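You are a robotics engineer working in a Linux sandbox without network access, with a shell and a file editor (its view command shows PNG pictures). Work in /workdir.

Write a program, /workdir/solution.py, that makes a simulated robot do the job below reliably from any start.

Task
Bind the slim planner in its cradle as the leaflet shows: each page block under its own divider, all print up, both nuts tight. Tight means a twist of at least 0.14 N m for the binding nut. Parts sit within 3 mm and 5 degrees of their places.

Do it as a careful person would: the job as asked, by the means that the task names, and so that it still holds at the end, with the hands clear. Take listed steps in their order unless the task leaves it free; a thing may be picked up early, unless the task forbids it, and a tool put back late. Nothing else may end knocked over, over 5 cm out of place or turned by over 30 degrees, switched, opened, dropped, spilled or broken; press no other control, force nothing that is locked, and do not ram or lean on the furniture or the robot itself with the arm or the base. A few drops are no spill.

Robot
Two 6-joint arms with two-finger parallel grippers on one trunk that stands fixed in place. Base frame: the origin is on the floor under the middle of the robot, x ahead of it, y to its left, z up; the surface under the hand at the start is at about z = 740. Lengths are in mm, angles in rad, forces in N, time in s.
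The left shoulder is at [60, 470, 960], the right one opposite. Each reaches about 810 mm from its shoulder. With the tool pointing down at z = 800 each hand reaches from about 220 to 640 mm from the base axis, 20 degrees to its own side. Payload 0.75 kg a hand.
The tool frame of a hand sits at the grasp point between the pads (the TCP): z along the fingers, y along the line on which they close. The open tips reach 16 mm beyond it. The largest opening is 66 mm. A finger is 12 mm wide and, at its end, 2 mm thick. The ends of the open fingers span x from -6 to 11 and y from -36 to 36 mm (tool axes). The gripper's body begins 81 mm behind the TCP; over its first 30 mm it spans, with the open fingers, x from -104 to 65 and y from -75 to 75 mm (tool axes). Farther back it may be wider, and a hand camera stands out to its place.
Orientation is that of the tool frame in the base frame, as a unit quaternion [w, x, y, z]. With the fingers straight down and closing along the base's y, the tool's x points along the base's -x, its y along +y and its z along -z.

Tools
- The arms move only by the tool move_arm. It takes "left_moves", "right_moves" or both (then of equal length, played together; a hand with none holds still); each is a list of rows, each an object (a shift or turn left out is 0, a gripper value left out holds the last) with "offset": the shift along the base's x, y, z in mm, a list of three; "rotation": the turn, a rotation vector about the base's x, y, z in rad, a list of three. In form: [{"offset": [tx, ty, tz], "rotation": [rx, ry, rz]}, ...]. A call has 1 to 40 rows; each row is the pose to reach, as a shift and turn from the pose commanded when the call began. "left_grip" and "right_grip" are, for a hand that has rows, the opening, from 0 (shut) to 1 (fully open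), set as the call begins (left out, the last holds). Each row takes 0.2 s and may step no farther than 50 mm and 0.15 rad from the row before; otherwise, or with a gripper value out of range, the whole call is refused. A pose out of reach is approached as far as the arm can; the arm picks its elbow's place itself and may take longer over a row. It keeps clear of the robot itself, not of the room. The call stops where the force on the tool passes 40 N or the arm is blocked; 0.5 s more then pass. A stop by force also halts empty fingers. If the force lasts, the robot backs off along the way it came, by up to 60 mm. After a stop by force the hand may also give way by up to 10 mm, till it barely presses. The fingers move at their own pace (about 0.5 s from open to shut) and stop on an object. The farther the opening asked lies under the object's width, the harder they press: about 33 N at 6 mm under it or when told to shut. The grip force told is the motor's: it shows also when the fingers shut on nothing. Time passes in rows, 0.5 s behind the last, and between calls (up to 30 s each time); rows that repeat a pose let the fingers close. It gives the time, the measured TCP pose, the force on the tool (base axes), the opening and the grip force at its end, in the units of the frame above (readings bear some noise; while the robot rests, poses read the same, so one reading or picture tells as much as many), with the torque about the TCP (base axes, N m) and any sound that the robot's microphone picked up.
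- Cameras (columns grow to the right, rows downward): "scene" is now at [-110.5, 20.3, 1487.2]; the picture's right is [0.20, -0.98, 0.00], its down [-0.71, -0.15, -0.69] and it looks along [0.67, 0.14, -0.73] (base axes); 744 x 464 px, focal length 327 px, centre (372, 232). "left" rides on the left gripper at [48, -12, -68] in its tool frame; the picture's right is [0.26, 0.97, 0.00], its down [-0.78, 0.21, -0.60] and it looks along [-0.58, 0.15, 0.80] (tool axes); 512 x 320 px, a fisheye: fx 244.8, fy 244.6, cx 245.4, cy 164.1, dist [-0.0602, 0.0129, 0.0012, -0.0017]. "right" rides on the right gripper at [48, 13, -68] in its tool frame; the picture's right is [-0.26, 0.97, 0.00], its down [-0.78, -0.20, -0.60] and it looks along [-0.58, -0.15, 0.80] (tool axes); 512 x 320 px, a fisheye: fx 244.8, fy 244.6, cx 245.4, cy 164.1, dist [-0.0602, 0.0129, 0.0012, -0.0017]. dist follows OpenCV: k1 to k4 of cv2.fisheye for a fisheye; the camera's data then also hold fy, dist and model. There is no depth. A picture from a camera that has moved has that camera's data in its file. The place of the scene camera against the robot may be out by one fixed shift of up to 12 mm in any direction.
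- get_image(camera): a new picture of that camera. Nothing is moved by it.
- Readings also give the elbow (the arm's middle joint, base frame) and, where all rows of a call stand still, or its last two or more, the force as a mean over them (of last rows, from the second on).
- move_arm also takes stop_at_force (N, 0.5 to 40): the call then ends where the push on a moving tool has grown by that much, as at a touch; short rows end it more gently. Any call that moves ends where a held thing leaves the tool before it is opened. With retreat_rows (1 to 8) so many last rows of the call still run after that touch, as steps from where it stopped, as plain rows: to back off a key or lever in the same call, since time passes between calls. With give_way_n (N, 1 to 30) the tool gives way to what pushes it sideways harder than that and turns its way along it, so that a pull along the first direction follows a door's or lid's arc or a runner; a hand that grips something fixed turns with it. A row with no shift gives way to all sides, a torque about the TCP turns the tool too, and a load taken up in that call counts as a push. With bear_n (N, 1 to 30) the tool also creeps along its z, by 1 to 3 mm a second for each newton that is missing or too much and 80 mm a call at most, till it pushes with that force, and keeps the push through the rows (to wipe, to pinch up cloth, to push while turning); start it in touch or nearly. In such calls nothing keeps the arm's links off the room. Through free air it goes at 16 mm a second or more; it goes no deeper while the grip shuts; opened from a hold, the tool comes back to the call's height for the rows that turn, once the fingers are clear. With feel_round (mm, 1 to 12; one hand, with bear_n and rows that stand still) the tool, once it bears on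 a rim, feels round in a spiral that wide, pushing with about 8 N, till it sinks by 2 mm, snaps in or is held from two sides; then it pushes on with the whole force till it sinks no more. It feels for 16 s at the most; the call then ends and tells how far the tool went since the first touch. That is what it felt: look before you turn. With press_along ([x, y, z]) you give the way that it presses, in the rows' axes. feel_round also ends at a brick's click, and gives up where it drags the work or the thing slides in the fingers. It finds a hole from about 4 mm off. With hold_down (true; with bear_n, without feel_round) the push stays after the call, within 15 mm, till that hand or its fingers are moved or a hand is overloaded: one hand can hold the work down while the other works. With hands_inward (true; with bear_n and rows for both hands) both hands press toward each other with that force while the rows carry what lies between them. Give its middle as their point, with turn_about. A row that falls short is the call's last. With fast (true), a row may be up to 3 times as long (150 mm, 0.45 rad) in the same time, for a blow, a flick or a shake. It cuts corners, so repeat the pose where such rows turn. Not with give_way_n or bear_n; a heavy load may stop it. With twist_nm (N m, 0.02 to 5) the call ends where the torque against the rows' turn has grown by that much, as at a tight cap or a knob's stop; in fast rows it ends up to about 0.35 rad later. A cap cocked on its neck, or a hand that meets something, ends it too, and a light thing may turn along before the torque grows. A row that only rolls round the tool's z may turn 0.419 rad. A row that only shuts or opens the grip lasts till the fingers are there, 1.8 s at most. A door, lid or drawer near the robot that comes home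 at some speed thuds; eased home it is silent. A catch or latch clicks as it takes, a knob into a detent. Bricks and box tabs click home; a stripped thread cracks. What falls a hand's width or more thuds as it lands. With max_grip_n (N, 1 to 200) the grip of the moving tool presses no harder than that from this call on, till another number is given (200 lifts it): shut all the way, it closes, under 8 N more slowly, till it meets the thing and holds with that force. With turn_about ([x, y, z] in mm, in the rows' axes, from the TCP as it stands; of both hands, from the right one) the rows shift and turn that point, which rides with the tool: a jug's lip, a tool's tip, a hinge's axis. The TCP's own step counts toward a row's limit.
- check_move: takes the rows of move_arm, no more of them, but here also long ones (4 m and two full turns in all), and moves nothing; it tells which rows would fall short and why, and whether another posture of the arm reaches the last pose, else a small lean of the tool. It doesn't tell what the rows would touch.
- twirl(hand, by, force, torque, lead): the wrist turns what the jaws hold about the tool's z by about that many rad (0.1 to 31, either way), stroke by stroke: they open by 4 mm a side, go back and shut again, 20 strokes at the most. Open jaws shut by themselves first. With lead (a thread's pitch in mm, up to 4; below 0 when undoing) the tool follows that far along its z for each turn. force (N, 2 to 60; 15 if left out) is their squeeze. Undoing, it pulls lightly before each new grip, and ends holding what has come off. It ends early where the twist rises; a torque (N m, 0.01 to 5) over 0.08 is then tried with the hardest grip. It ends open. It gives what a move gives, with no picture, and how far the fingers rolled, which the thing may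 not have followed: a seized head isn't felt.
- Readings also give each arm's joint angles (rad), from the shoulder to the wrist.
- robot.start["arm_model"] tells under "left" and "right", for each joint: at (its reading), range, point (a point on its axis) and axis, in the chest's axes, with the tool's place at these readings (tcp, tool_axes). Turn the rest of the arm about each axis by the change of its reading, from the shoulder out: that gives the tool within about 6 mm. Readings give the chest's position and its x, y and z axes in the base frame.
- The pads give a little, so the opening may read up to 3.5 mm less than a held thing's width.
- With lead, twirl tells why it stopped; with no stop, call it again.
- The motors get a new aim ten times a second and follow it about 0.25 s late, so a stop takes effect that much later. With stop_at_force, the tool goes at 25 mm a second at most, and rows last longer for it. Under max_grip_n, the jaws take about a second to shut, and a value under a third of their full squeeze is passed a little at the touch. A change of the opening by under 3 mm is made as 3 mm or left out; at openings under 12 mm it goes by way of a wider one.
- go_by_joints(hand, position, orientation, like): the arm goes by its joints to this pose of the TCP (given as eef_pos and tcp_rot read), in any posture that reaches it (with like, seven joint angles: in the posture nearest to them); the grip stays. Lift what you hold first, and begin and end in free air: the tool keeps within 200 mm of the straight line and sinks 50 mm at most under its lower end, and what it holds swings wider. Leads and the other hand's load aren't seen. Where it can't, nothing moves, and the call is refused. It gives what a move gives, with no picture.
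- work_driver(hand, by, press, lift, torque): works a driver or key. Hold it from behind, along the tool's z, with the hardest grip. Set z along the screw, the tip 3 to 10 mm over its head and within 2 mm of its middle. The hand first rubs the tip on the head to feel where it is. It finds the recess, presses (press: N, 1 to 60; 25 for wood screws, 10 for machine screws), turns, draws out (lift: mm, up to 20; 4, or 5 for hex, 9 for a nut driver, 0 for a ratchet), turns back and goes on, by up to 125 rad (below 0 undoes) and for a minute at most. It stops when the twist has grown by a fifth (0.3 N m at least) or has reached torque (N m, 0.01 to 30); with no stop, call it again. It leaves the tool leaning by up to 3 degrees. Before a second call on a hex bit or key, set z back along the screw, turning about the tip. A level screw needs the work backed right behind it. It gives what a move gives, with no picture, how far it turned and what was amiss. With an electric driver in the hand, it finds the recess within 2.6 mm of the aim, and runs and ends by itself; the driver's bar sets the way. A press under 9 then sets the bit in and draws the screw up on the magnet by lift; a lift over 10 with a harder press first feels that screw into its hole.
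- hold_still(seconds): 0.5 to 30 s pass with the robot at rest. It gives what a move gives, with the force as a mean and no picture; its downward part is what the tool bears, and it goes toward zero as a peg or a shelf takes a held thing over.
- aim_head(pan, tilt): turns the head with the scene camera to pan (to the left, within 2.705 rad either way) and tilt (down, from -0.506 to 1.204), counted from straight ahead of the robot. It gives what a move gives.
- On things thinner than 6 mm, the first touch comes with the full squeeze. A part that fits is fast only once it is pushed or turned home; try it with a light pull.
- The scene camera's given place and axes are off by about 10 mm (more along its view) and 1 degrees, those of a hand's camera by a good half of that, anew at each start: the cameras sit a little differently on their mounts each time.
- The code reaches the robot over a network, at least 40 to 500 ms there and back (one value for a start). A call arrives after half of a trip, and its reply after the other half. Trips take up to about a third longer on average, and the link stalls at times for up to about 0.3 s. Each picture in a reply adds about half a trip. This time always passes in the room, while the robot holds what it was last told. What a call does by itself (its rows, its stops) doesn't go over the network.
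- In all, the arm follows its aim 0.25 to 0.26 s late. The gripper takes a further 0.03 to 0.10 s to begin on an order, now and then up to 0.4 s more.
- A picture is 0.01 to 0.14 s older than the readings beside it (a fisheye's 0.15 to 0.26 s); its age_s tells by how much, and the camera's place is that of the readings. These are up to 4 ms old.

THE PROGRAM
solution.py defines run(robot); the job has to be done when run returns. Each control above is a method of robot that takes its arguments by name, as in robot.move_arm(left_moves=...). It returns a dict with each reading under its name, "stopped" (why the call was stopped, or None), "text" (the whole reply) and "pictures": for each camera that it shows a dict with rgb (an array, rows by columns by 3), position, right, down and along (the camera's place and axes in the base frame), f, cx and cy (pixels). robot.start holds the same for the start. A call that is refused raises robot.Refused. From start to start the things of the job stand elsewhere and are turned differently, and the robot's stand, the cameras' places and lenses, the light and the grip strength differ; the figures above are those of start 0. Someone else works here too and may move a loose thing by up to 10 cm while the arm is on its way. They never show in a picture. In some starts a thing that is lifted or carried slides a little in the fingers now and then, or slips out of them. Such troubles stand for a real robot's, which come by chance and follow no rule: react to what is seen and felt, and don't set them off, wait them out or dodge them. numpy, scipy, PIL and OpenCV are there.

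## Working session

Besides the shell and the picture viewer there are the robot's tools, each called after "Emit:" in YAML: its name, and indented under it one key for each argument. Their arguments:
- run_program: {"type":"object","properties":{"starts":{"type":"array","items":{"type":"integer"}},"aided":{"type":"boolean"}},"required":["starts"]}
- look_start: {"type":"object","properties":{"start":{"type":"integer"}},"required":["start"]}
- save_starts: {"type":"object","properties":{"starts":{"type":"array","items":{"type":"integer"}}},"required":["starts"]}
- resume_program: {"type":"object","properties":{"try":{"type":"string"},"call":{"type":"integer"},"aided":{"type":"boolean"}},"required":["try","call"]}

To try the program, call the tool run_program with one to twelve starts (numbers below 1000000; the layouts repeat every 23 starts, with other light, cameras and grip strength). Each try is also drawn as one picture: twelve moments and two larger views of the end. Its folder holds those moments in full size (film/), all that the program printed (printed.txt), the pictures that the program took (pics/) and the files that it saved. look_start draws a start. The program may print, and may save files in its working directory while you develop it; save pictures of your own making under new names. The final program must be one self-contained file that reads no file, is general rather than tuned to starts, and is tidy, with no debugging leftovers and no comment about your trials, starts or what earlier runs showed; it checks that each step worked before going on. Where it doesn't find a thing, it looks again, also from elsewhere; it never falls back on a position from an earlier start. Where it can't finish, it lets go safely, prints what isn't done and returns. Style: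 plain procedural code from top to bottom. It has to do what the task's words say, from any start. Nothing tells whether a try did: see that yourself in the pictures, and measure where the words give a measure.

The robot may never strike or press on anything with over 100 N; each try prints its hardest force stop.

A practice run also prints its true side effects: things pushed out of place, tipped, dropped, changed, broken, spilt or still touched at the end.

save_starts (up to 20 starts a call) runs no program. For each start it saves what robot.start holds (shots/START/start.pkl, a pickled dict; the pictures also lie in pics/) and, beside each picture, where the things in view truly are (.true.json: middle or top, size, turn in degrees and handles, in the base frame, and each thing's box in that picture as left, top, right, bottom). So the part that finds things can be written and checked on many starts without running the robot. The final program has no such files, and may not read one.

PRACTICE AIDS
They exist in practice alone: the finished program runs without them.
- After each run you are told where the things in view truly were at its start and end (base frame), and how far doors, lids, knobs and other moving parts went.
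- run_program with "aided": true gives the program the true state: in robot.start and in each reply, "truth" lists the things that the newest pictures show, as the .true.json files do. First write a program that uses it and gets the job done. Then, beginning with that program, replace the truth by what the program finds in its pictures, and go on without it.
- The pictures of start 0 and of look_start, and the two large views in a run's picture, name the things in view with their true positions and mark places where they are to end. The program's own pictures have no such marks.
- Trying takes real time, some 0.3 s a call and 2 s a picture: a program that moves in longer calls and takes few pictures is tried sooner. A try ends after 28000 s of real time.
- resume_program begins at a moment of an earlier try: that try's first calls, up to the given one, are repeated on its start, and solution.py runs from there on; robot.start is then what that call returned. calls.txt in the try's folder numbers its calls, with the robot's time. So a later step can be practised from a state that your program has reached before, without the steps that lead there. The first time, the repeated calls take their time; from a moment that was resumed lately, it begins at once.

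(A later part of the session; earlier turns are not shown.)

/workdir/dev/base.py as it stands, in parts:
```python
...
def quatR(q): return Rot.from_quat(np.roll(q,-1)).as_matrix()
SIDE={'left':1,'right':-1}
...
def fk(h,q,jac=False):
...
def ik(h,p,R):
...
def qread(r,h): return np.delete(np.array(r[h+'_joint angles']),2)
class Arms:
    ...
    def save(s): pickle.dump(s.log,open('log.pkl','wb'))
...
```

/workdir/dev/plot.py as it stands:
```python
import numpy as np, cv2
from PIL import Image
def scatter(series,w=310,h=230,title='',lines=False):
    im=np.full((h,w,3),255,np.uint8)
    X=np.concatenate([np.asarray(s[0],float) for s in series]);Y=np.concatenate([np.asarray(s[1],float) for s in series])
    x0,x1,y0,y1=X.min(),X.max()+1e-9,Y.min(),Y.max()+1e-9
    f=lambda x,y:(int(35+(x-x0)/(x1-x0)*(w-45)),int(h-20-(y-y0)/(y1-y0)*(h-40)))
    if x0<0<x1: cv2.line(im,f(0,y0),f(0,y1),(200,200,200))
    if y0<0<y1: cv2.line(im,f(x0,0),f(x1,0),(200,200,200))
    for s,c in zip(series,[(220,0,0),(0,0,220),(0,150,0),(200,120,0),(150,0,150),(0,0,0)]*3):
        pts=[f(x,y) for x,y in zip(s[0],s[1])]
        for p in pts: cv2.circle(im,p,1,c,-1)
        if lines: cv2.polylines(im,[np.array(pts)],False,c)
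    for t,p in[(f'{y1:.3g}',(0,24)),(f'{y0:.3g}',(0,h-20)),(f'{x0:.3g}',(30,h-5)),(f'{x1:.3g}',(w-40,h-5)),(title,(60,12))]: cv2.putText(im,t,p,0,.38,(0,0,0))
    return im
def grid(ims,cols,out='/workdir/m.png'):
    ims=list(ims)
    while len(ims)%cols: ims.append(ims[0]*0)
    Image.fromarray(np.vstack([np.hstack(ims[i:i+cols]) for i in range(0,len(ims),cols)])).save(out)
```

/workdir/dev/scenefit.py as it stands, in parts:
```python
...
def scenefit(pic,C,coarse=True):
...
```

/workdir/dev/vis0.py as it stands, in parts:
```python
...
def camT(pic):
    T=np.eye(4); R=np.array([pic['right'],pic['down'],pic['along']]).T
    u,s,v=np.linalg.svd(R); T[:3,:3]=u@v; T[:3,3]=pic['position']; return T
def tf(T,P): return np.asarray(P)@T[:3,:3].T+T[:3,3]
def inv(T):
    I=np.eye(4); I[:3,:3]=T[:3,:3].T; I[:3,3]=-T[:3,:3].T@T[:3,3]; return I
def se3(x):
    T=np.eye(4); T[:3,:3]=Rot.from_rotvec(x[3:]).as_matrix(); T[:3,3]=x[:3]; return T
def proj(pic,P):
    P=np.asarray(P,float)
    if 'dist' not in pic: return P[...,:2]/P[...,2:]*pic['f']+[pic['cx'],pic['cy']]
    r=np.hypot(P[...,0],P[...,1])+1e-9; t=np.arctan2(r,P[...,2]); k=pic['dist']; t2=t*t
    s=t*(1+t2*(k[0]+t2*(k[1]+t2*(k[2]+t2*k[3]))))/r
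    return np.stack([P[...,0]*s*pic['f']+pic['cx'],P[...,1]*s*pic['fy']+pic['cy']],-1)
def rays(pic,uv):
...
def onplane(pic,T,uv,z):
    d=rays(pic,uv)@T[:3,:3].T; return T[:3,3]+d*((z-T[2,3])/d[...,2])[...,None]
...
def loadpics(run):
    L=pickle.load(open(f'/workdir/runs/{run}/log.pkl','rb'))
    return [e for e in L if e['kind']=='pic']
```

```bash
cd /workdir; cat > dev/an3.py <<'EOF'
import sys; sys.path.insert(0,'/workdir/dev')
from vis0 import *; from base import *
np.set_printoptions(precision=1,suppress=True,linewidth=220)
def CAMnom(h):
    s=SIDE[h]; C=np.eye(4); C[:3,3]=[47.6,-12.7*s,-67.8]; M=np.array([[.2562*s,.9666,0],[-.7755,.2055*s,-.597],[-.577,.153*s,.802]]).T; u,_,v=np.linalg.svd(M); C[:3,:3]=u@v; return C
def toT(p,R): T=np.eye(4);T[:3,:3]=R;T[:3,3]=p; return T
def grav(h,q):
    p,R,J=fk(h,q,True); s=SIDE[h]
    q1=q[1]+A1; q2=q[1]+q[2]
    wr=p-R[:,2]*L3; com=wr+R[:,2]*90-R[:,0]*10
    F=np.array([0,0,-9.8*1.0]); t=J[:3].T@F/1000+J[3:].T@np.cross(com-p,F)/1000
    t[1]+=9.8*(.306*np.sin(q1)*(0.4+0.8)+.15*.8*np.sin(q2)); t[2]+=9.8*.15*.8*np.sin(q2)
    return t
if __name__=='__main__':
  for s in [0,1,2,3,6]:
    D=pickle.load(open(f'/workdir/dev/cal{s}.pkl','rb'))
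    for h in SIDE:
        d=[o for o in D if o['h']==h]; CAM=CAMnom(h)
        Q=[]
        for o in d:
            T=o['C']@inv(CAM); Q.append(ik(h,T[:3,3],T[:3,:3]))
        Q=np.array(Q); dQ=np.sign(np.diff(Q,axis=0,prepend=Q[:1]*0)); G=np.array([grav(h,q) for q in Q])
        for name,use in [('off+cam',12),('+flex',18),('+lash',24)]:
            def res(x,prior=True):
                x=np.r_[x,np.zeros(24-len(x))]; r=[]
                for o,q,g,dq in zip(d,Q,G,dQ):
                    C=toT(*fk(h,q+(x[:6]+x[12:18]*g+x[18:24]*dq)/1000))@CAM@se3(np.r_[x[6:9],x[9:12]/1000])
                    a=tf(C,[0,0,130])-tf(o['Ct'],[0,0,130])
                    r+=list(a)+list(Rot.from_matrix(C[:3,:3]@o['Ct'][:3,:3].T).as_rotvec()*150)
                return np.r_[r,x/np.r_[[60]*6,[8]*3,[20]*3,[40]*6,[10]*6]*.5]
            r=least_squares(res,np.zeros(use),loss='soft_l1',f_scale=.5)
            e=r.fun[:-24].reshape(-1,6)
            if use!=18: print(s,h,name,'rms',np.sqrt((e**2).mean(0)),'x',*[r.x[i:i+6].round(0).astype(int) for i in range(0,use,6)])
            else: print(s,h,name,'rms',np.sqrt((e**2).mean(0)))
EOF
python3 dev/an3.py
```

```text
0 left off+cam rms [0.5 0.6 0.5 0.5 0.7 0.2] x [-13   9 -16  16  44 -23] [ 1  2  0  1 -3  0]
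0 left +flex rms [0.5 0.6 0.3 0.6 0.7 0.2]
0 left +lash rms [0.5 0.6 0.3 0.5 0.7 0.2] x [-14  26 -23  18  44 -23] [ 1  3 -1  2 -2  1] [ 0 -2  1 -4 -1  9] [0 0 0 0 1 0]Traceback (most recent call last):
  File "/workdir/dev/an3.py", line 22, in <module>
    Q=np.array(Q); dQ=np.sign(np.diff(Q,axis=0,prepend=Q[:1]*0)); G=np.array([grav(h,q) for q in Q])
ValueError: setting an array element with a sequence. The requested array has an inhomogeneous shape after 1 dimensions. The detected shape was (26,) + inhomogeneous part.
```

```bash
cd /workdir; python3 - <<'EOF'
s=open('dev/an3.py').read()
s=s.replace("T=o['C']@inv(CAM); Q.append(ik(h,T[:3,3],T[:3,:3]))","Q.append(qread(o['prev'],h))")
s=s.replace("C=toT(*fk(h,q+(x[:6]+x[12:18]*g+x[18:24]*dq)/1000))@CAM@se3(np.r_[x[6:9],x[9:12]/1000])","C=toT(*fk(h,q+(x[:6]+x[12:18]*g+x[18:24]*dq)/1000))@inv(toT(*fk(h,q)))@o['C']@se3(np.r_[x[6:9],x[9:12]/1000])")
s=s.replace("else: print(s,h,name,'rms',np.sqrt((e**2).mean(0)))","")
open('dev/an3.py','w').write(s)
EOF
python3 dev/an3.py
```

```text
0 left off+cam rms [0.5 0.6 0.5 0.5 0.7 0.2] x [-13   9 -16  16  43 -24] [ 1  2  0  1 -2 -1]
0 left +lash rms [0.5 0.6 0.3 0.5 0.7 0.2] x [-13  26 -23  18  44 -24] [ 1  3 -1  2 -1  0] [ 0 -1  1 -5 -1 10] [0 0 0 0 1 0]
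0 right off+cam rms [1.3 0.3 2.5 2.5 2.  0.3] x [-1 -1  0 -6  8 11] [-2  4 14 -5 -6 -1]
0 right +lash rms [1.3 0.3 2.4 2.4 1.9 0.2] x [-1 10 -2 -4  9 12] [-2  4 12 -5 -7 -2] [  0  -1  -1 -11  -3 -12] [0 0 0 0 0 1]
1 left off+cam rms [ 6.8  8.2  8.7  9.3 12.   4.3] x [ 37   3   2 -58 -30  34] [ 1  7 -4 16  6 -1]
1 left +lash rms [ 6.7  8.1  8.6  9.3 12.1  4.3] x [ 38 -21  18 -65 -33  33] [ 2  5 -2 17  5 -2] [ 0  2 -1 42 13 15] [ 0 -1 -1  1 -1  0]
1 right off+cam rms [0.6 0.6 0.8 0.8 0.6 0.3] x [-14   2  -6  27  30 -14] [  1  -1   1 -13  -3  -7]
1 right +lash rms [0.5 0.6 0.8 0.6 0.6 0.3] x [-15  20 -18  28  35 -14] [  1   0  -1 -13  -6  -9] [  0  -1   1 -12 -13 -20] [0 0 0 0 0 0]
2 left off+cam rms [ 7.   6.3  8.3  8.9 10.9  2.4] x [-19  25 -22  60  13 -30] [  2  12 -10  28  61  26]
2 left +lash rms [ 6.9  6.   8.5  8.9 10.9  2.4] x [ -17   37 -104   41   14  -26] [  2  12 -11  26  71  21] [  0  -1  23  35 -27   7] [ 0 -5  1 -1 -2 -2]
2 right off+cam rms [2.3 5.5 8.2 3.  8.3 1.2] x [ 14  13 -11 -45  16 -24] [-2  4  7  0  6  5]
2 right +lash rms [2.2 5.4 8.1 3.  8.2 1.2] x [ 14  22  -7 -42  17 -25] [-2  4  5  2  5  4] [  0   0  -2  -7   5 -11] [0 0 1 0 2 0]
3 left off+cam rms [0.8 2.2 1.7 1.4 0.8 0.5] x [-8  4 -1 16 14  0] [ 1 -2 11 -3 -4 -2]
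3 left +lash rms [0.7 2.3 1.6 1.4 0.8 0.5] x [-9  0 -1 16 11 -2] [ 1 -2 11 -4 -4 -4] [ 0  0  1  1  0 10] [ 1  0 -1  0  0  1]
3 right off+cam rms [2.5 2.4 5.2 1.8 2.3 0.5] x [  8   9  -6 -50  18  29] [ 0  0  3 -3 -3 -1]
3 right +lash rms [2.3 2.4 5.1 1.7 2.2 0.5] x [  8  16  -3 -49  23  29] [ 1  1  3 -5 -4 -2] [  0   0  -3 -21  -9  -7] [ 0  1  0 -1  1 -1]
6 left off+cam rms [0.6 1.7 0.5 0.5 0.6 0.4] x [  9  13 -15 -45  17 -84] [ 8 -4  6  3 -3  3]
6 left +lash rms [0.5 1.7 0.5 0.5 0.6 0.3] x [ 10  11  -7 -48  17 -83] [ 9 -5  5  5 -3  3] [ 0  0 -2 18  5 17] [0 0 0 0 0 1]
6 right off+cam rms [1.8 1.8 3.8 1.4 1.1 0.4] x [ 12   6  -7 -48  21   6] [  1   2   0 -11   6   5]
6 right +lash rms [1.6 1.8 3.8 1.4 1.1 0.4] x [ 13  14   1 -46  25   4] [  2   3   0 -10   5   3] [ 0  0 -4 -4  2 -1] [ 0  0  0 -2  2 -2]
```

```bash
cd /workdir; cat > dev/an4.py <<'EOF'
import sys; sys.path.insert(0,'/workdir/dev')
from an3 import *; import scenefit as SF
def pred(h,o,q,g,dq,x):
    x=np.r_[x,np.zeros(24-len(x))]
    return toT(*fk(h,q+(x[:6]+x[12:18]*g+x[18:24]*dq)/1000))@inv(toT(*fk(h,q)))@o['C']@se3(np.r_[x[6:9],x[9:12]/1000])
for s in sys.argv[1:]:
    D=pickle.load(open(f'/workdir/dev/cal{s}.pkl','rb')); E=loadpics(f'009_start{s}')[11:]
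    for o,e in zip(D,E): o['pic']=e['pic']
    for h in SIDE:
        d=[o for o in D if o['h']==h]
        Q=np.array([qread(o['prev'],h) for o in d]); dQ=np.sign(np.diff(Q,axis=0,prepend=Q[:1]*0)); G=np.array([grav(h,q) for q in Q])
        def res(x):
            r=[]
            for o,q,g,dq in zip(d,Q,G,dQ):
                C=pred(h,o,q,g,dq,x); a=tf(C,[0,0,130])-tf(o['Ct'],[0,0,130])
                r+=list(a)+list(Rot.from_matrix(C[:3,:3]@o['Ct'][:3,:3].T).as_rotvec()*150)
            return np.r_[r,np.r_[x,np.zeros(24-len(x))]/np.r_[[60]*6,[8]*3,[20]*3,[40]*6,[10]*6]*.5]
        for it in range(2):
            r=least_squares(res,np.zeros(12),loss='soft_l1',f_scale=.5); r=least_squares(res,r.x,loss='cauchy',f_scale=.5)
            for o,q,g,dq in zip(d,Q,G,dQ): o['Ct'],f,_=SF.scenefit(o['pic'],pred(h,o,q,g,dq,r.x),False)
        for name,use in [('off+cam',12),('+flex+lash',24)]:
            r=least_squares(res,np.r_[r.x,np.zeros(use-len(r.x))],loss='soft_l1',f_scale=.5); e=r.fun[:-24].reshape(-1,6)
            print(s,h,name,'rms',np.sqrt((e**2).mean(0)),'x',*[r.x[i:i+6].round(0).astype(int) for i in range(0,use,6)])
EOF
export OMP_NUM_THREADS=1; (python3 dev/an4.py 0 1 2 > /tmp/a & python3 dev/an4.py 3 6 > /tmp/b; wait); cat /tmp/a /tmp/b
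```

```text
0 left off+cam rms [0.51 0.63 0.53 0.53 0.69 0.17] x [-13   9 -16  16  43 -24] [ 1  2  0  1 -2 -1]
0 left +flex+lash rms [0.49 0.62 0.31 0.54 0.7  0.18] x [-13  26 -23  18  44 -24] [ 1  3 -1  2 -1  0] [ 0 -1  1 -5 -1 10] [0 0 0 0 1 0]
0 right off+cam rms [0.96 0.34 0.57 0.46 1.82 0.24] x [-1  0  0 -6  7 12] [-2  4 13 -5 -6 -1]
0 right +flex+lash rms [0.9  0.3  0.59 0.39 1.8  0.25] x [-1  8 -2 -4  9 11] [-2  4 12 -5 -7 -2] [  0   0   0 -10  -4 -11] [0 0 0 0 1 1]
1 left off+cam rms [0.78 0.89 0.7  0.9  0.86 0.34] x [ 36   1   2 -60 -30  32] [ 2  7 -3 10  4 -3]
1 left +flex+lash rms [0.73 0.83 0.52 0.84 0.9  0.27] x [ 37 -23  14 -65 -30  32] [ 3  5  0  9  3 -4] [ 0  2 -1 28  0 15] [0 0 0 1 0 1]
1 right off+cam rms [0.57 0.59 0.85 0.8  0.59 0.33] x [-14   2  -6  27  30 -14] [  1  -1   1 -13  -3  -7]
1 right +flex+lash rms [0.52 0.58 0.83 0.6  0.56 0.34] x [-15  20 -18  28  35 -14] [  1   0  -1 -13  -6  -9] [  0  -1   1 -12 -13 -20] [0 0 0 0 0 0]
2 left off+cam rms [0.81 1.01 0.55 1.21 0.89 0.3 ] x [ -8 -10  13  36 -28   2] [  4   7 -13   6   9   3]
2 left +flex+lash rms [0.71 0.9  0.5  1.23 0.93 0.24] x [ -9  -5   4  32 -24   2] [  5   7 -13   8  13   5] [ 0 -1  3 23 -7  4] [1 0 0 1 0 0]
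2 right off+cam rms [1.2  0.69 0.73 1.13 1.91 0.51] x [ 17  12 -12 -48  17 -21] [-1  3  8 -1  7  7]
2 right +flex+lash rms [1.09 0.64 0.78 1.15 1.86 0.52] x [ 17  10   3 -46  18 -21] [-1  3  7 -1  6  6] [  0   1  -5 -12   5  -7] [ 0  0  0 -1  2  0]
3 left off+cam rms [0.51 0.37 0.53 0.56 0.77 0.15] x [-9  4 -1 17 14 -2] [ 1 -2 11 -3 -4 -2]
3 left +flex+lash rms [0.44 0.4  0.51 0.5  0.81 0.16] x [-9 -3 -1 17 12 -4] [ 1 -2 12 -4 -4 -4] [ 0  0  1  2  4 10] [0 0 0 0 0 0]
3 right off+cam rms [5.61 2.17 3.42 1.74 5.89 0.35] x [  8   8  -4 -52  17  32] [ 0  0  3 -4 -2 -2]
3 right +flex+lash rms [5.69 2.14 3.33 1.7  5.91 0.34] x [  8  15  -3 -50  21  32] [ 1  1  3 -6 -2 -2] [  0   0  -2 -23  -9  -6] [ 0  1  0 -1  1  0]
6 left off+cam rms [0.55 0.52 0.5  0.54 0.6  0.36] x [ 10  12 -15 -45  18 -83] [ 8 -5  6  3 -3  3]
6 left +flex+lash rms [0.51 0.5  0.53 0.51 0.63 0.28] x [ 10   8  -8 -48  19 -83] [ 9 -5  6  4 -3  4] [ 0  0 -2 16  3 15] [0 0 0 0 0 0]
6 right off+cam rms [6.29 1.5  1.92 1.45 5.61 0.53] x [ 12   5  -5 -49  20   6] [  1   2   1 -12   6   6]
6 right +flex+lash rms [6.43 1.42 1.87 1.42 5.6  0.55] x [ 13  12   1 -48  22   5] [  1   3   0 -11   5   5] [ 0  0 -3 -6  2  1] [ 0  0  0 -1  1 -1]
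```

```bash
cd /workdir; cat > dev/an5.py <<'EOF'
import sys; sys.path.insert(0,'/workdir/dev')
from an3 import *; import scenefit as SF
from geo import at
st={}
for s in list(range(20))+list(range(23,43)):
    d=pickle.load(open(f'/workdir/shots/{s}/start.pkl','rb'))
    for cam in ['left','right']:
        pic=d['pictures'][cam]
        try: C,f,ID=SF.scenefit(pic,camT(pic)) if cam=='x' else (None,0,0)
        except Exception as e: continue
    for cam,pic in d['pictures'].items():
        hsv=cv2.cvtColor(cv2.GaussianBlur(pic['rgb'],(0,0),1).astype(np.float32)/255,cv2.COLOR_RGB2HSV)
        H,W=hsv.shape[:2]; uv=np.stack(np.meshgrid(np.arange(W),np.arange(H)),-1); P=onplane(pic,camT(pic),uv,760)
        m=(np.abs(P[...,0]-500)<110)&(np.abs(P[...,1])<340)&((rays(pic,uv)@camT(pic)[2,:3])<0)
        for c,h in SF.HUE.items():
            k=m&(np.abs((hsv[...,0]-h+180)%360-180)<(12 if c=='yellow' else 28))&(hsv[...,1]>(.55 if c=='yellow' else .25))&(hsv[...,2]>.3)
            k=cv2.erode(k.astype(np.uint8),np.ones((5,5)))>0
            if k.sum()>60:
                v=np.median(np.c_[(hsv[k][:,0]-h+180)%360-180+h,hsv[k][:,1:]*100],0); st.setdefault(c,[]).append(v)
        k=m&(hsv[...,2]>.13)&(hsv[...,2]<.42)&(hsv[...,1]<.35); k=cv2.erode(k.astype(np.uint8),np.ones((3,3)))>0
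        st.setdefault('mat',[]).append(np.median(pic['rgb'][k],0))
        k=(np.abs(P[...,0]-290)<40)&(np.abs(P[...,1])<340)&(hsv[...,2]>.3)
        if k.sum()>100: st.setdefault('table',[]).append(np.median(hsv[k]*[1,100,100],0))
for c,v in st.items(): print(c,len(v),*np.percentile(v,[0,5,50,95,100],axis=0).T.round().astype(int))
for s in [0,1]:
    E=loadpics(f'009_start{s}')
    for h in SIDE:
        X=[]
        for e in E:
            if e['cam']==h:
                T=toT(np.array(e['prev'][h+'_eef_pos']),quatR(e['prev'][h+'_tcp_rot'])); M=inv(T)@camT(e['pic']); X.append(np.r_[M[:3,3],Rot.from_matrix(CAMnom(h)[:3,:3].T@M[:3,:3]).as_rotvec()*1000])
        print(h,np.mean(X,0),np.std(X,0))
EOF
python3 dev/an5.py
```

```text
pink 119 [346 349 356 360 362] [40 42 50 57 59] [60 71 85 98 99]
yellow 116 [42 43 47 53 59] [62 68 80 87 90] [ 71  82  94  99 100]
green 119 [ 93  98 104 113 118] [43 48 54 62 68] [47 59 75 86 98]
teal 115 [167 170 176 183 186] [55 62 75 81 83] [32 36 46 60 68]
blue 117 [206 206 209 212 215] [39 42 50 57 59] [53 57 73 91 98]
mat 120 [39 41 56 76 93] [36 39 52 66 93] [33 36 50 68 91]
table 119 [24 31 36 44 51] [16 19 29 39 47] [ 45  53  70  89 100]
left [ 47.82 -12.58 -67.37   0.14   0.83  -0.08] [0.58 0.23 0.3  0.98 1.13 0.9 ]
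right [ 47.78  12.02 -68.03  -0.24   0.76  -0.36] [0.27 0.63 0.22 0.98 1.15 0.84]
left [ 47.63 -12.02 -67.47   2.01   0.86   0.33] [0.34 0.64 0.23 1.86 1.36 0.77]
right [ 48.18  12.53 -67.72   1.79   0.85  -0.3 ] [0.65 0.36 0.49 1.93 1.56 1.04]
```

```bash
cd /workdir; cat > dev/an6.py <<'EOF'
import sys; sys.path.insert(0,'/workdir/dev')
from an3 import *
from scipy.ndimage import map_coordinates, gaussian_filter1d
np.set_printoptions(precision=2,suppress=True,linewidth=220)
MOUNT={(0,'left'):[1,2,0,1,-2,-1],(0,'right'):[-2,4,13,-5,-6,-1],(1,'left'):[2,7,-3,10,4,-3],(1,'right'):[1,-1,1,-13,-3,-7],(2,'left'):[4,7,-13,6,9,3],(2,'right'):[-1,3,8,-1,7,7],(3,'left'):[1,-2,11,-3,-4,-2],(3,'right'):[0,0,3,-4,-2,-2],(6,'left'):[8,-5,6,3,-3,3],(6,'right'):[1,2,1,-12,6,6]}
# back-project the finger silhouettes on their inner faces
ims=[]
for (s,h),m in MOUNT.items():
    E=loadpics(f'009_start{s}'); e=E[0 if h=='left' else 5]; pic=e['pic']
    C=CAMnom(h)@se3(np.r_[m[:3],np.array(m[3:])/1000])
    for sg in(-1,1):
        X,Z=np.meshgrid(np.arange(-20,20,.25),np.arange(-25,30,.25))
        uv=proj(pic,tf(inv(C),np.stack([X,X*0+sg*33,Z],-1))).astype(np.float32)
        o=cv2.remap(pic['rgb'],uv[...,0],uv[...,1],cv2.INTER_CUBIC); o=(255*(o/255)**.5).astype(np.uint8)
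        cv2.line(o,(80,0),(80,220),(255,0,0)); cv2.line(o,(0,100),(160,100),(255,0,0)); cv2.line(o,(0,164),(160,164),(0,0,255))
        ims.append(o)
Image.fromarray(np.vstack([np.hstack(ims[:10]),np.hstack(ims[10:])])).save('/workdir/m.png')
EOF
python3 dev/an6.py
```

```text
(no output)
```

View /workdir/m.png

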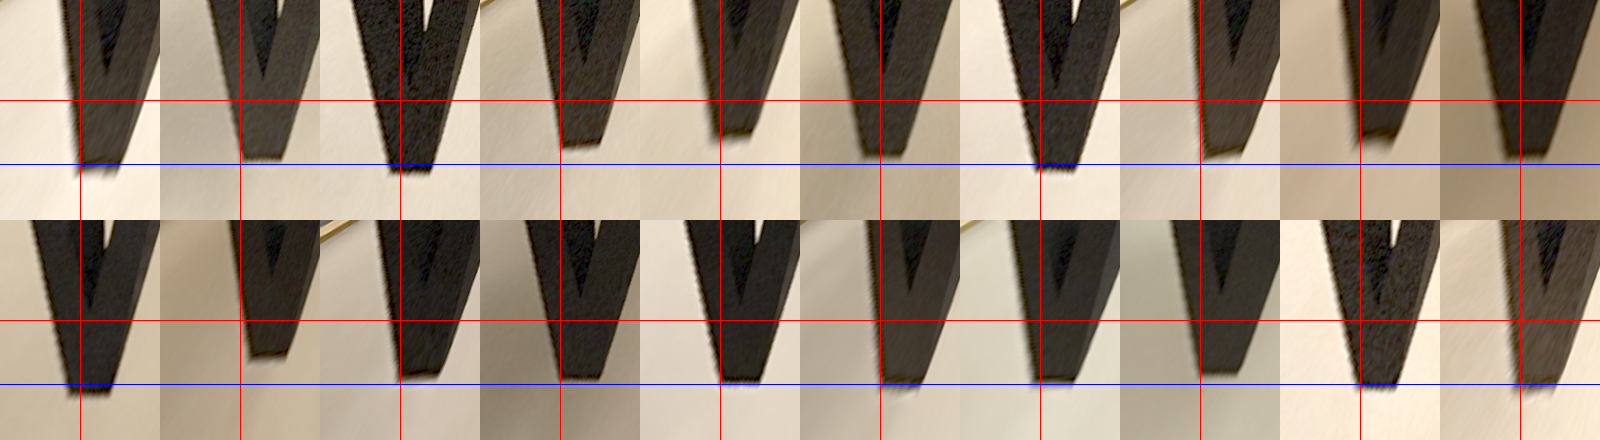

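```bash
cd /workdir; cat > dev/an7.py <<'EOF'
import sys; sys.path.insert(0,'/workdir/dev')
from an3 import *
from scipy.ndimage import map_coordinates, gaussian_filter1d
np.set_printoptions(precision=2,suppress=True,linewidth=220)
MOUNT={(0,'left'):[1,2,0,1,-2,-1],(0,'right'):[-2,4,13,-5,-6,-1],(1,'left'):[2,7,-3,10,4,-3],(1,'right'):[1,-1,1,-13,-3,-7],(2,'left'):[4,7,-13,6,9,3],(2,'right'):[-1,3,8,-1,7,7],(3,'left'):[1,-2,11,-3,-4,-2],(3,'right'):[0,0,3,-4,-2,-2],(6,'left'):[8,-5,6,3,-3,3],(6,'right'):[1,2,1,-12,6,6]}
def model(g,w):
    # g: xa,xb,z,y0,t0,ka,ya,kb,yb
    P=[];D=[];O=[]
    for sg in(-1,1):
        A=np.array([g[0],w/2+g[3],g[2]]);B=np.array([g[1],w/2+g[3],g[2]]);B2=B+[0,g[4],0]
        da=np.array([-g[5],g[6],-1]);db=np.array([g[7],g[8],-1]); m=np.array([1,sg,1])
        for t in np.linspace(.25,.75,4): P.append((A+(B-A)*t)*m);D.append((B-A)*m/10);O.append([0,0,1])
        for t in np.arange(2,26,2.): P.append((A+da*t)*m);D.append(da*m);O.append([-1,-sg*.3,0])
        for t in np.arange(2,20,1.5): P.append((B2+db*t)*m);D.append(db*m);O.append([.5,sg,.5])
    return map(np.array,(P,D,O))
def find(pic,T,P,D,O,w):
    img=-pic['rgb'].astype(np.float32).mean(2)
    a=proj(pic,tf(T,P)); t=proj(pic,tf(T,P+D*.1))-a; o=proj(pic,tf(T,P+O*.1))-a
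    n=np.stack([t[:,1],-t[:,0]],1); n/=np.linalg.norm(n,axis=1,keepdims=True); n*=np.sign((n*o).sum(1))[:,None]
    s=np.arange(-w,w+.01,.25); uv=a[:,None]+n[:,None]*s[None,:,None]
    pr=map_coordinates(img,[uv[...,1],uv[...,0]],order=1,mode='nearest'); g=-gaussian_filter1d(pr,3,axis=1,order=1)*4
    k=g.argmax(1); ok=(k>0)&(k<len(s)-1)&(g.max(1)>15)
    return a+n*s[k][:,None],n,ok
data=[]
for i,((s,h),m) in enumerate(MOUNT.items()):
    E=loadpics(f'009_start{s}')
    for k in(0,1,2):
        e=E[k+(0 if h=='left' else 5)]; data.append((i,h,e['pic'],e['prev'][h+'_grip_width']))
m0=np.array(list(MOUNT.values()),float); g0=np.array([-1,9,15,0,1,.22,0,.3,.3]); x=np.r_[g0,m0.ravel()]
cam=lambda x,i,h:inv(CAMnom(h)@se3(x[9+6*i:15+6*i]*[1,1,1,.001,.001,.001]))
for w in(14,10,6,3,3):
    F=[find(pic,cam(x,i,h),*model(x,wd),w) for i,h,pic,wd in data]
    def res(x):
        r=[(((proj(pic,tf(cam(x,i,h),list(model(x,wd))[0]))-e)*n).sum(1)*ok) for (i,h,pic,wd),(e,n,ok) in zip(data,F)]
        return np.r_[np.concatenate(r),((x[9:].reshape(-1,6)-m0)/[3,3,3,5,5,5]).ravel()*.3]
    r=least_squares(res,x,loss='cauchy',f_scale=max(.4,w/6),max_nfev=15); x=r.x
    print(w,x[:9],np.median(np.abs(r.fun)),np.mean(np.abs(r.fun)<.6))
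for i,((s,h),m) in enumerate(MOUNT.items()): print(s,h,inv(cam(x,i,h))[:3,3],x[9+6*i:15+6*i]-m0[i])
ims=[]
for i,h,pic,wd in data[:6]+data[12:18]:
    o=cv2.resize(pic['rgb'][40:240,100:420],None,fx=1.5,fy=1.5)
    for u in proj(pic,tf(cam(x,i,h),list(model(x,wd))[0])): cv2.circle(o,tuple(np.round((u-[100,40]+.5)*1.5-.5).astype(int)),1,(255,0,0),-1)
    ims.append(o)
from plot import grid; grid(ims,4)
EOF
python3 dev/an7.py
```

```text
14 [-1.17  8.82 15.29 -0.12  1.24  0.35  0.09  0.19  0.51] 0.2798822151102296 0.8022988505747126
10 [-1.35  8.46 15.49 -0.06  2.07  0.36  0.1   0.2   0.42] 0.11013688400123409 0.9988505747126437
6 [-1.32  8.52 15.5  -0.07  1.95  0.36  0.1   0.2   0.44] 0.038701929928557165 0.9994252873563219
3 [-1.21  8.62 15.6  -0.06  1.99  0.35  0.1   0.2   0.43] 0.020020886357574114 0.9994252873563219
3 [-1.19  8.63 15.61 -0.06  1.96  0.36  0.1   0.2   0.43] 0.016762571322365374 0.9994252873563219
0 left [ 44.97 -11.95 -69.62] [-0.95  1.28  0.18  0.99  2.4  -3.35]
0 right [ 38.17   5.82 -60.11] [-2.23  0.14 -0.33 -0.12  9.8  -2.95]
1 left [ 47.86 -10.09 -71.3 ] [  0.59  -4.58   0.45 -11.05   7.59   0.87]
1 right [ 47.18  12.22 -68.15] [-1.35  1.63 -0.97  5.07  8.74 -2.06]
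2 left [ 53.04  -9.21 -79.95] [ 0.76 -3.25  0.65 -6.44  3.16 -5.93]
2 right [ 40.81   8.51 -63.19] [-1.31  0.37  0.26 -0.92 -4.8   3.8 ]
3 left [ 42.66 -10.28 -57.14] [ 0.07 -0.04  0.78 -2.81 -3.38  6.39]
3 right [ 44.08  12.78 -66.54] [ 0.98  1.96  0.03  7.41 -6.71  6.37]
6 left [ 49.89  -6.46 -59.08] [-1.38 -0.7   0.63 -0.42  9.15 -0.43]
6 right [ 45.02  13.   -69.99] [-0.05  1.25 -1.31  1.99  1.35 -0.48]
```

View /workdir/m.png

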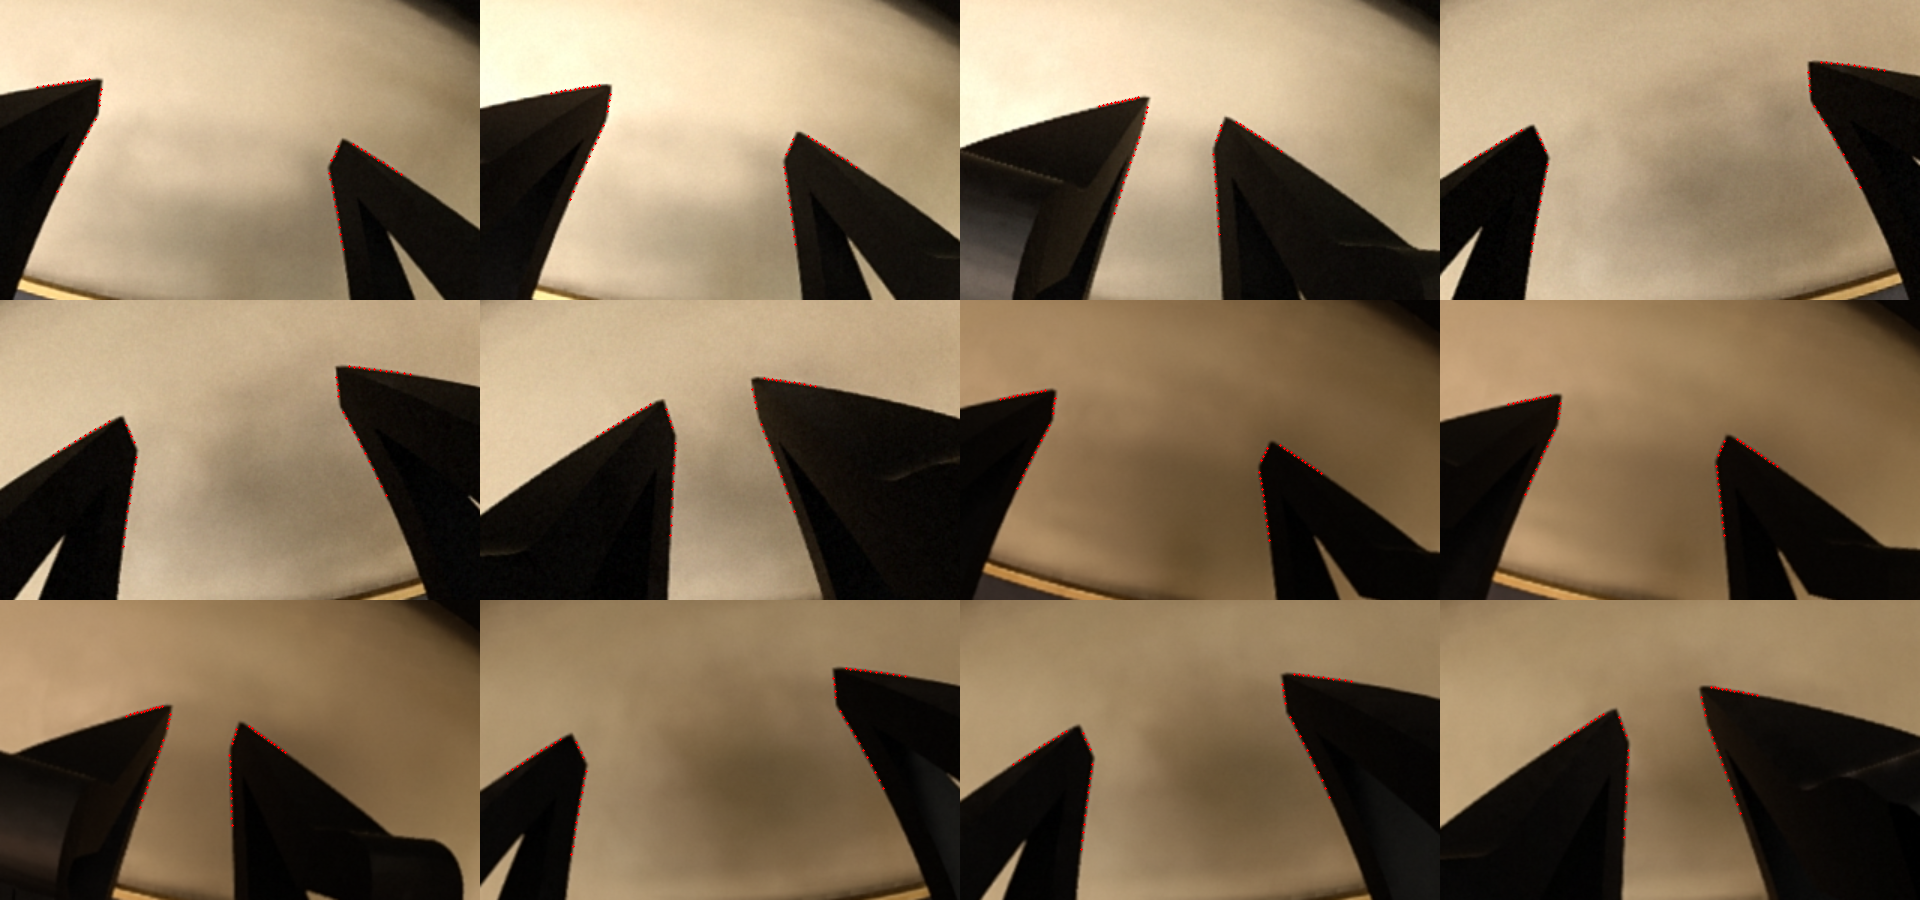

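```bash
cd /workdir; python3 - <<'EOF'
import sys; sys.path.insert(0,'/workdir/dev')
from an3 import *
np.set_printoptions(precision=2,suppress=True,linewidth=220)
E=loadpics('006_start1'); out=pickle.load(open('dev/an1.pkl','rb')); h='left'
X=[];A=[];B=[]
for e,o in list(zip(E,out))[:107]:
    T=toT(np.array(e['prev'][h+'_eef_pos']),quatR(e['prev'][h+'_tcp_rot'])); M=inv(T)@camT(e['pic']); X.append(M[:3,3])
    p=[485,0,766]
    A.append(tf(o[1]@inv(o[0]),p)-p); B.append(tf(T@inv(o[0]),p)-p)
X,A,B=map(np.array,(X,A,B))
print(X[:14].T); print('std',X.std(0))
print('cover via picture pose: std',A.std(0),'step',np.diff(A,axis=0).std(0)/1.41)
print('cover via reading: std',B.std(0),'step',np.diff(B,axis=0).std(0)/1.41)
print(A[:45].T)
EOF
```

```text
[[ 47.64  47.51  47.86  47.86  47.9   47.81  47.9   47.85  47.72  47.69  47.73  47.75  47.66  47.73]
 [-11.73 -11.81 -11.83 -11.83 -11.83 -11.93 -11.98 -11.89 -11.99 -12.06 -11.96 -11.52 -11.52 -11.48]
 [-67.1  -67.37 -67.23 -67.08 -67.17 -67.21 -67.41 -67.55 -67.49 -67.5  -67.59 -67.48 -67.52 -67.48]]
std [0.2  0.18 0.22]
cover via picture pose: std [0.46 0.32 0.34] step [0.2  0.19 0.3 ]
cover via reading: std [0.49 0.25 0.26] step [0.16 0.13 0.18]
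[[ 3.38  2.84  3.07  3.08  3.05  3.05  3.09  3.01  2.99  3.    2.94  3.22  3.13  3.28  3.23  3.55  3.58  3.38  3.38  3.22  3.21  3.32  3.16  3.6   2.67  3.43  3.3   3.51  3.7   3.97  3.95  4.07  3.69  3.47  4.01  3.95
   3.92  4.07  4.27  4.11  4.31  4.05  3.59  3.46  4.  ]
 [15.82 16.37 16.69 16.65 16.7  16.7  16.74 16.58 16.66 16.67 16.64 16.41 16.49 16.43 16.42 16.21 16.07 16.05 15.98 15.86 15.98 16.15 16.03 16.32 16.53 16.4  16.93 16.45 16.95 16.7  16.64 16.75 16.3  17.57 16.88 16.81
  16.9  16.84 16.64 16.7  16.69 16.41 16.43 16.67 17.06]
 [-7.44 -7.32 -7.18 -7.16 -7.15 -7.13 -7.23 -7.05 -7.1  -7.12 -7.07 -7.17 -7.21 -7.19 -7.16 -7.2  -6.83 -7.02 -6.72 -6.77 -6.78 -6.98 -7.19 -7.01 -8.14 -7.2  -8.01 -7.29 -7.46 -7.39 -7.44 -7.32 -7.44 -8.85 -7.71 -7.62
  -7.82 -7.63 -7.49 -7.27 -7.14 -7.03 -7.06 -7.12 -7.71]]
```

```bash
mkdir -p /workdir/src; cd /workdir; cat > src/a_geom.py <<'EOF'
import itertools
from types import SimpleNamespace

import cv2
import numpy as np
from scipy.ndimage import gaussian_filter1d, map_coordinates
from scipy.optimize import least_squares
from scipy.spatial.transform import Rotation


class Trouble(Exception):
    """A step did not work out; the text tells which."""


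# ---------------------------------------------------------------- poses (4 x 4, mm and rad)

def shift(x=0.0, y=0.0, z=0.0):
    pose = np.eye(4)
    pose[:3, 3] = x, y, z
    return pose


def turn(axis, angle):
    """A turn about the x, y or z axis."""
    i = 'xyz'.index(axis)
    j, k = (i + 1) % 3, (i + 2) % 3
    pose = np.eye(4)
    pose[j, j] = pose[k, k] = np.cos(angle)
    pose[k, j] = np.sin(angle)
    pose[j, k] = -pose[k, j]
    return pose


def twist(six):
    """The pose for a shift and a rotation vector."""
    pose = shift(*six[:3])
    pose[:3, :3] = Rotation.from_rotvec(six[3:6]).as_matrix()
    return pose


def inverse(pose):
    back = np.eye(4)
    back[:3, :3] = pose[:3, :3].T
    back[:3, 3] = -pose[:3, :3].T @ pose[:3, 3]
    return back


def apply(pose, points):
    return np.asarray(points, float) @ pose[:3, :3].T + pose[:3, 3]


def gap(goal, pose):
    """The shift and the rotation vector that lead from pose to goal."""
    rotation = Rotation.from_matrix(goal[:3, :3] @ pose[:3, :3].T).as_rotvec()
    return np.r_[goal[:3, 3] - pose[:3, 3], rotation]


def heading(pose):
    return np.arctan2(pose[1, 0], pose[0, 0])


def tilt(pose):
    return np.arccos(np.clip(pose[2, 2], -1, 1))


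def level(pose):
    """The pose without its tilt."""
    return shift(*pose[:3, 3]) @ turn('z', heading(pose))


def at_height(pose, z):
    return shift(z=z - pose[2, 3]) @ pose


def leaning(pitch, roll=0.0):
    """Fingers down and leaning ahead (+x) by pitch, closing along y, with the camera ahead of them."""
    return turn('x', roll) @ turn('y', -pitch) @ turn('x', np.pi)


EOF
cat > src/b_arm.py <<'EOF'
# ---------------------------------------------------------------- the arms

UPPER_ARM, FOREARM, HAND = (59.5, 300.0), 300.0, 199.8
FULL_OPENING = 66.0
JOINT_LOW = np.array([-3.0, -1.7, 0.36, -2.9, 0.12, -2.98])
JOINT_HIGH = np.array([3.0, 1.2, 3.0, 2.9, 2.1, 2.98])
JOINT_SCATTER = np.array([0.8, 2.0, 2.5, 2.0, 2.5, 2.5]) / 1000
JOINT_SETS = [np.flatnonzero(used) for used in itertools.product((0, 1), repeat=6) if any(used)]


def make_arm(robot, name):
    side = 1 if name == 'left' else -1
    shoulder = np.add(robot.start['arm_model'][name]['point'][1], robot.start['chest position'])
    right, along = np.array([0.2562 * side, 0.9666, 0.0]), np.array([-0.577, 0.153 * side, 0.802])
    mount = shift(47.8, -12.3 * side, -67.7)
    mount[:3, :3] = Rotation.from_matrix(np.c_[right, np.cross(along, right), along]).as_matrix()
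    arm = SimpleNamespace(robot=robot, name=name, side=side, shoulder=shoulder, mount=mount, zero=np.zeros(6))
    take_reading(arm, robot.start)
    arm.aim = arm.joints.copy()
    return arm


def forward(arm, joints):
    """The tool's pose at these joint angles, and the pose of each joint's axis (along its z)."""
    waist = shift(*arm.shoulder) @ turn('z', -arm.side * joints[0])
    upper = waist @ turn('y', joints[1])
    fore = upper @ shift(UPPER_ARM[0], 0, UPPER_ARM[1]) @ turn('y', joints[2])
    wrist = fore @ shift(z=FOREARM) @ turn('z', -arm.side * joints[3])
    hand = wrist @ turn('y', joints[4])
    tool = hand @ turn('z', -arm.side * joints[5]) @ shift(z=HAND)
    axes = [-arm.side * waist[:3, 2], upper[:3, 1], fore[:3, 1], -arm.side * wrist[:3, 2], hand[:3, 1],
            -arm.side * tool[:3, 2]]
    return tool, np.array(axes), np.array([link[:3, 3] for link in (waist, upper, fore, wrist, hand, hand)])


def jacobian(arm, joints, point):
    """How a point that rides with the tool shifts, and the tool turns, with each joint."""
    _, axes, pivots = forward(arm, joints)
    return np.c_[np.cross(axes, point - pivots), axes].T


def joints_for(arm, tool):
    """The joint readings at which the tool truly has this pose, or None if it is out of reach."""
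    out = apply(tool, [0, 0, -HAND]) - arm.shoulder
    upper, span = np.hypot(*UPPER_ARM), np.linalg.norm(out)
    if not 100 < span < upper + FOREARM:
        return None
    bearing, slope = np.arctan2(out[1], out[0]), np.arctan2(np.hypot(out[0], out[1]), out[2])
    shoulder = slope - np.arccos((upper ** 2 + span ** 2 - FOREARM ** 2) / (2 * upper * span)) - np.arctan2(*UPPER_ARM)
    fore = slope + np.arccos((FOREARM ** 2 + span ** 2 - upper ** 2) / (2 * FOREARM * span))
    wrist = (inverse(turn('z', bearing) @ turn('y', fore)) @ tool)[:3, :3]
    swivel, bend, roll = np.arctan2(wrist[1, 2], wrist[0, 2]), np.arccos(wrist[2, 2]), np.arctan2(wrist[2, 1], -wrist[2, 0])
    joints = np.array([-arm.side * bearing, shoulder, fore - shoulder, -arm.side * swivel, bend, -arm.side * roll])
    joints -= arm.zero
    return joints if (joints > JOINT_LOW).all() and (joints < JOINT_HIGH).all() else None


def in_reach(arm, tool, spare=0.12):
    """Whether the arm gets there with so many rad to spare in every joint."""
    joints = joints_for(arm, tool)
    return joints is not None and (joints > JOINT_LOW + spare).all() and (joints < JOINT_HIGH - spare).all()


def take_reading(arm, reply):
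    """Keeps the opening, and the joint angles refined by the finer reading of the tool's pose."""
    joints = np.delete(reply[arm.name + '_joint angles'], 2)
    read = shift(*reply[arm.name + '_eef_pos'])
    read[:3, :3] = Rotation.from_quat(np.roll(reply[arm.name + '_tcp_rot'], -1)).as_matrix()
    weight = np.array([0.01, 0.01, 0.01, 1, 1, 1])
    slope = jacobian(arm, joints, read[:3, 3]) * weight[:, None]
    arm.joints = joints + np.linalg.solve(slope.T @ slope + np.eye(6), slope.T @ (gap(read, forward(arm, joints)[0]) * weight))
    arm.opening = reply[arm.name + '_grip_width']
    arm.reply = reply


def tool_pose(arm):
    return forward(arm, arm.joints + arm.zero)[0]


def friction_lead(arm, joints, way):
    """How far each motor's aim must lie from its joint to move it this way (1, -1; 0 to leave it at rest)."""
    sag = 4.4e-5 * np.linalg.norm((forward(arm, joints)[0][:3, 3] - arm.shoulder)[:2])
    middle = np.array([0.0, -sag - 0.001, -0.008, 0.0, 0.0, 0.0])
    return middle + way * np.array([0.002, sag - 0.002, 0.006, 0.003, 0.004, 0.004])


def send(arm, aims, **options):
    """Plays a list of motor aims (joint angles) as rows, in as many calls as that takes."""
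    poses, last = [], arm.aim
    for aim in aims:
        step = gap(forward(arm, aim)[0], forward(arm, last)[0])
        count = int(max(np.linalg.norm(step[:3]) / 42, np.linalg.norm(step[3:]) / 0.13)) + 1
        poses += [last + (aim - last) * (i + 1) / count for i in range(count)]
        last = aim
    for first in range(0, len(poses), 22):
        batch, start = poses[first:first + 22], forward(arm, arm.aim)[0]
        steps = [gap(forward(arm, aim)[0], start) for aim in batch]
        rows = [{'offset': step[:3].tolist(), 'rotation': step[3:].tolist()} for step in steps]
        reply = arm.robot.move_arm(**{arm.name + '_moves': rows}, **options)
        take_reading(arm, reply)
        arm.aim = batch[-1]
        if reply['stopped'] or 'out of reach' in reply['text']:
            arm.aim = arm.joints.copy()
            raise Trouble(f"the {arm.name} arm did not get through: {reply['stopped'] or 'out of reach'}")


def follow(arm, path, **options):
    """Takes the joints along a path, each led by its friction the way that it is going."""
    aims, last = [], arm.joints
    for joints in path:
        aims.append(joints + friction_lead(arm, joints, np.clip((joints - last) / 0.002, -1, 1)))
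        last = joints
    send(arm, aims, **options)


def travel(arm, goal, step=35.0, **options):
    """Moves the tool to a pose: the wrist in a straight line, or by the joints where it has to unwind."""
    end = joints_for(arm, goal)
    if end is None:
        raise Trouble(f'a place is out of the {arm.name} arm\'s reach')
    to_tool = shift(z=HAND)
    start = tool_pose(arm) @ inverse(to_tool)
    way = gap(goal @ inverse(to_tool), start)
    count = int(max(np.linalg.norm(way[:3]) / step, np.linalg.norm(way[3:]) / 0.11)) + 1
    path = []
    for share in np.arange(1, count + 1) / count:
        wrist = twist(way * share) @ shift(*-start[:3, 3]) @ start
        path.append(joints_for(arm, shift(*start[:3, 3]) @ wrist @ to_tool))
    if any(joints is None for joints in path) or np.abs(np.diff([arm.joints] + path, axis=0)).max() > 0.6:
        count = int(max(count, np.abs(end - arm.joints).max() / 0.12)) + 1
        path = list(np.linspace(arm.joints, end, count + 1)[1:])
    follow(arm, path, **options)


def nudge(arm, error, point, tolerance):
    """One small correction, made with those joints that are likely to leave the least error."""
    slope = jacobian(arm, arm.joints + arm.zero, point) / tolerance[:, None]
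    wanted, best = error / tolerance, None
    for used in JOINT_SETS:
        part = slope[:, used]
        step = np.linalg.solve(part.T @ part + np.eye(len(used)) * 100, part.T @ wanted)
        left = np.sum((wanted - part @ step) ** 2) + np.sum((part * JOINT_SCATTER[used]) ** 2) + 100 * step @ step
        if best is None or left < best[0]:
            best = left, used, step
    step = np.zeros(6)
    step[best[1]] = best[2]
    way = np.sign(step)
    lead, present = friction_lead(arm, arm.joints, way), arm.aim - arm.joints
    lead += way * np.clip(way * (present - lead), 0, 0.012)
    send(arm, [arm.joints + step + lead])


def settle(arm, goal, tolerance, held=np.eye(4), tries=10):
    """Corrects until what is held at this place in the tool lies within tolerance (x, y, z, tilt, heading) of goal."""
    tolerance = np.array(tolerance)[[0, 0, 1, 2, 2, 3]]
    for attempt in range(tries + 1):
        now = tool_pose(arm) @ held
        error = gap(goal, now)
        if np.hypot(*error[:2]) < tolerance[0] and (np.abs(error) < tolerance).all():
            return True
        if attempt < tries:
            nudge(arm, error, now[:3, 3], tolerance)
    return False


def set_grip(arm, opening, force=200, wait=3):
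    """Opens or shuts the fingers to so many mm while the arm rests."""
    rest = arm.joints + friction_lead(arm, arm.joints, 0)
    send(arm, [rest] * wait, max_grip_n=force, **{arm.name + '_grip': min(opening / FULL_OPENING, 1.0)})


def jump(arm, goal):
    """Goes to a pose in free air by its joints, which also makes the motors' aim known exactly."""
    arm.aim = joints_for(arm, goal)
    pose = forward(arm, arm.aim)[0]
    orientation = np.roll(Rotation.from_matrix(pose[:3, :3]).as_quat(), 1)
    take_reading(arm, arm.robot.go_by_joints(hand=arm.name, position=pose[:3, 3].tolist(),
                                             orientation=orientation.tolist(), like=np.insert(arm.aim, 2, 0).tolist()))


EOF
cat > dev/hooks.py <<'EOF'


# ===== development hooks (not part of the final program)
import pickle, time, traceback
from PIL import Image
np.set_printoptions(precision=2, suppress=True, linewidth=200)
LOG=[]
def dump(): pickle.dump(LOG,open('log.pkl','wb'))
EOF
cat > dev/exp.py <<'EOF'
def run(robot):
    rng=np.random.default_rng(0); arms=[make_arm(robot,n) for n in('left','right')]
    for arm in arms: jump(arm,shift(330,380*arm.side,950)@leaning(0)@turn('z',np.pi))
    _send=send
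    def logged(arm,aims,**k):
        q0=arm.joints.copy(); a0=arm.aim.copy(); _send(arm,aims,**k); LOG.append((arm.name,q0,a0,arm.aim.copy(),arm.joints.copy()))
    globals()['send']=logged
    for arm in arms:
        base=shift(477,3,880)@leaning(.52)
        travel(arm,base); print(gap(base,tool_pose(arm)))
        for i in range(30):
            goal=shift(*rng.uniform(-10,10,3))@base@twist(np.r_[0,0,0,rng.uniform(-.03,.03,3)])
            if i%2==0: travel(arm,goal)
            else: goal=shift(*rng.uniform(-1.5,1.5,2),0)@tool_pose(arm)
            errs=[]
            for k in range(12):
                e=gap(goal,tool_pose(arm)); errs.append(f'{np.hypot(*e[:2]):.1f}/{e[2]:.1f}/{e[5]*1000:.0f}')
                if settle(arm,goal,(.4,1.5,.02,.005),tries=0): break
                settle(arm,goal,(.4,1.5,.02,.005),tries=1)
            print(arm.name,len(errs)-1,' '.join(errs))
        travel(arm,shift(420,330*arm.side,950)@leaning(.4))
    dump()
EOF
cat > dev/b.sh <<'EOF'
cd /workdir; cat src/*.py dev/hooks.py ${1:-dev/exp.py} > solution.py; python3 -m py_compile solution.py
EOF
sh dev/b.sh; python3 - <<'EOF'
import sys,pickle; sys.path.insert(0,'/workdir'); from solution import *
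robot=SimpleNamespace(start=pickle.load(open('/workdir/shots/0/start.pkl','rb')))
for n in('left','right'):
    a=make_arm(robot,n); print(a.joints, tool_pose(a)[:3].round(3).tolist(), joints_for(a,tool_pose(a)), joints_for(a,shift(477,3,880)@leaning(.52)))
    q=np.array([.5,.6,.9,-.4,1.,-2]); print(joints_for(a,forward(a,q)[0])); T=forward(a,q)[0]
    print(np.abs(np.array([gap(forward(a,q+1e-6*e)[0],T)/1e-6 for e in np.eye(6)]).T-jacobian(a,q,T[:3,3])).max())
EOF
```

```text
[ 0.89  0.22  1.45 -0.    1.48  0.89] [[-1.0, 0.002, -0.006, 323.887], [0.002, 1.0, 0.008, 143.095], [0.006, 0.008, -1.0, 1008.884]] [ 0.89  0.22  1.45 -0.    1.48  0.89] [ 0.97  0.88  0.86 -0.47  1.13 -2.02]
[ 0.5  0.6  0.9 -0.4  1.  -2. ]
0.0002949735554977906
[1.05 0.29 1.12 0.   1.74 1.05] [[-1.0, -0.0, -0.006, 276.202], [-0.0, 1.0, -0.011, -89.019], [0.006, -0.011, -1.0, 1075.703]] [1.05 0.29 1.12 0.   1.74 1.05] [ 0.98  0.91  0.81 -0.47  1.16 -2.03]
[ 0.5  0.6  0.9 -0.4  1.  -2. ]
0.0002949735554977906
```

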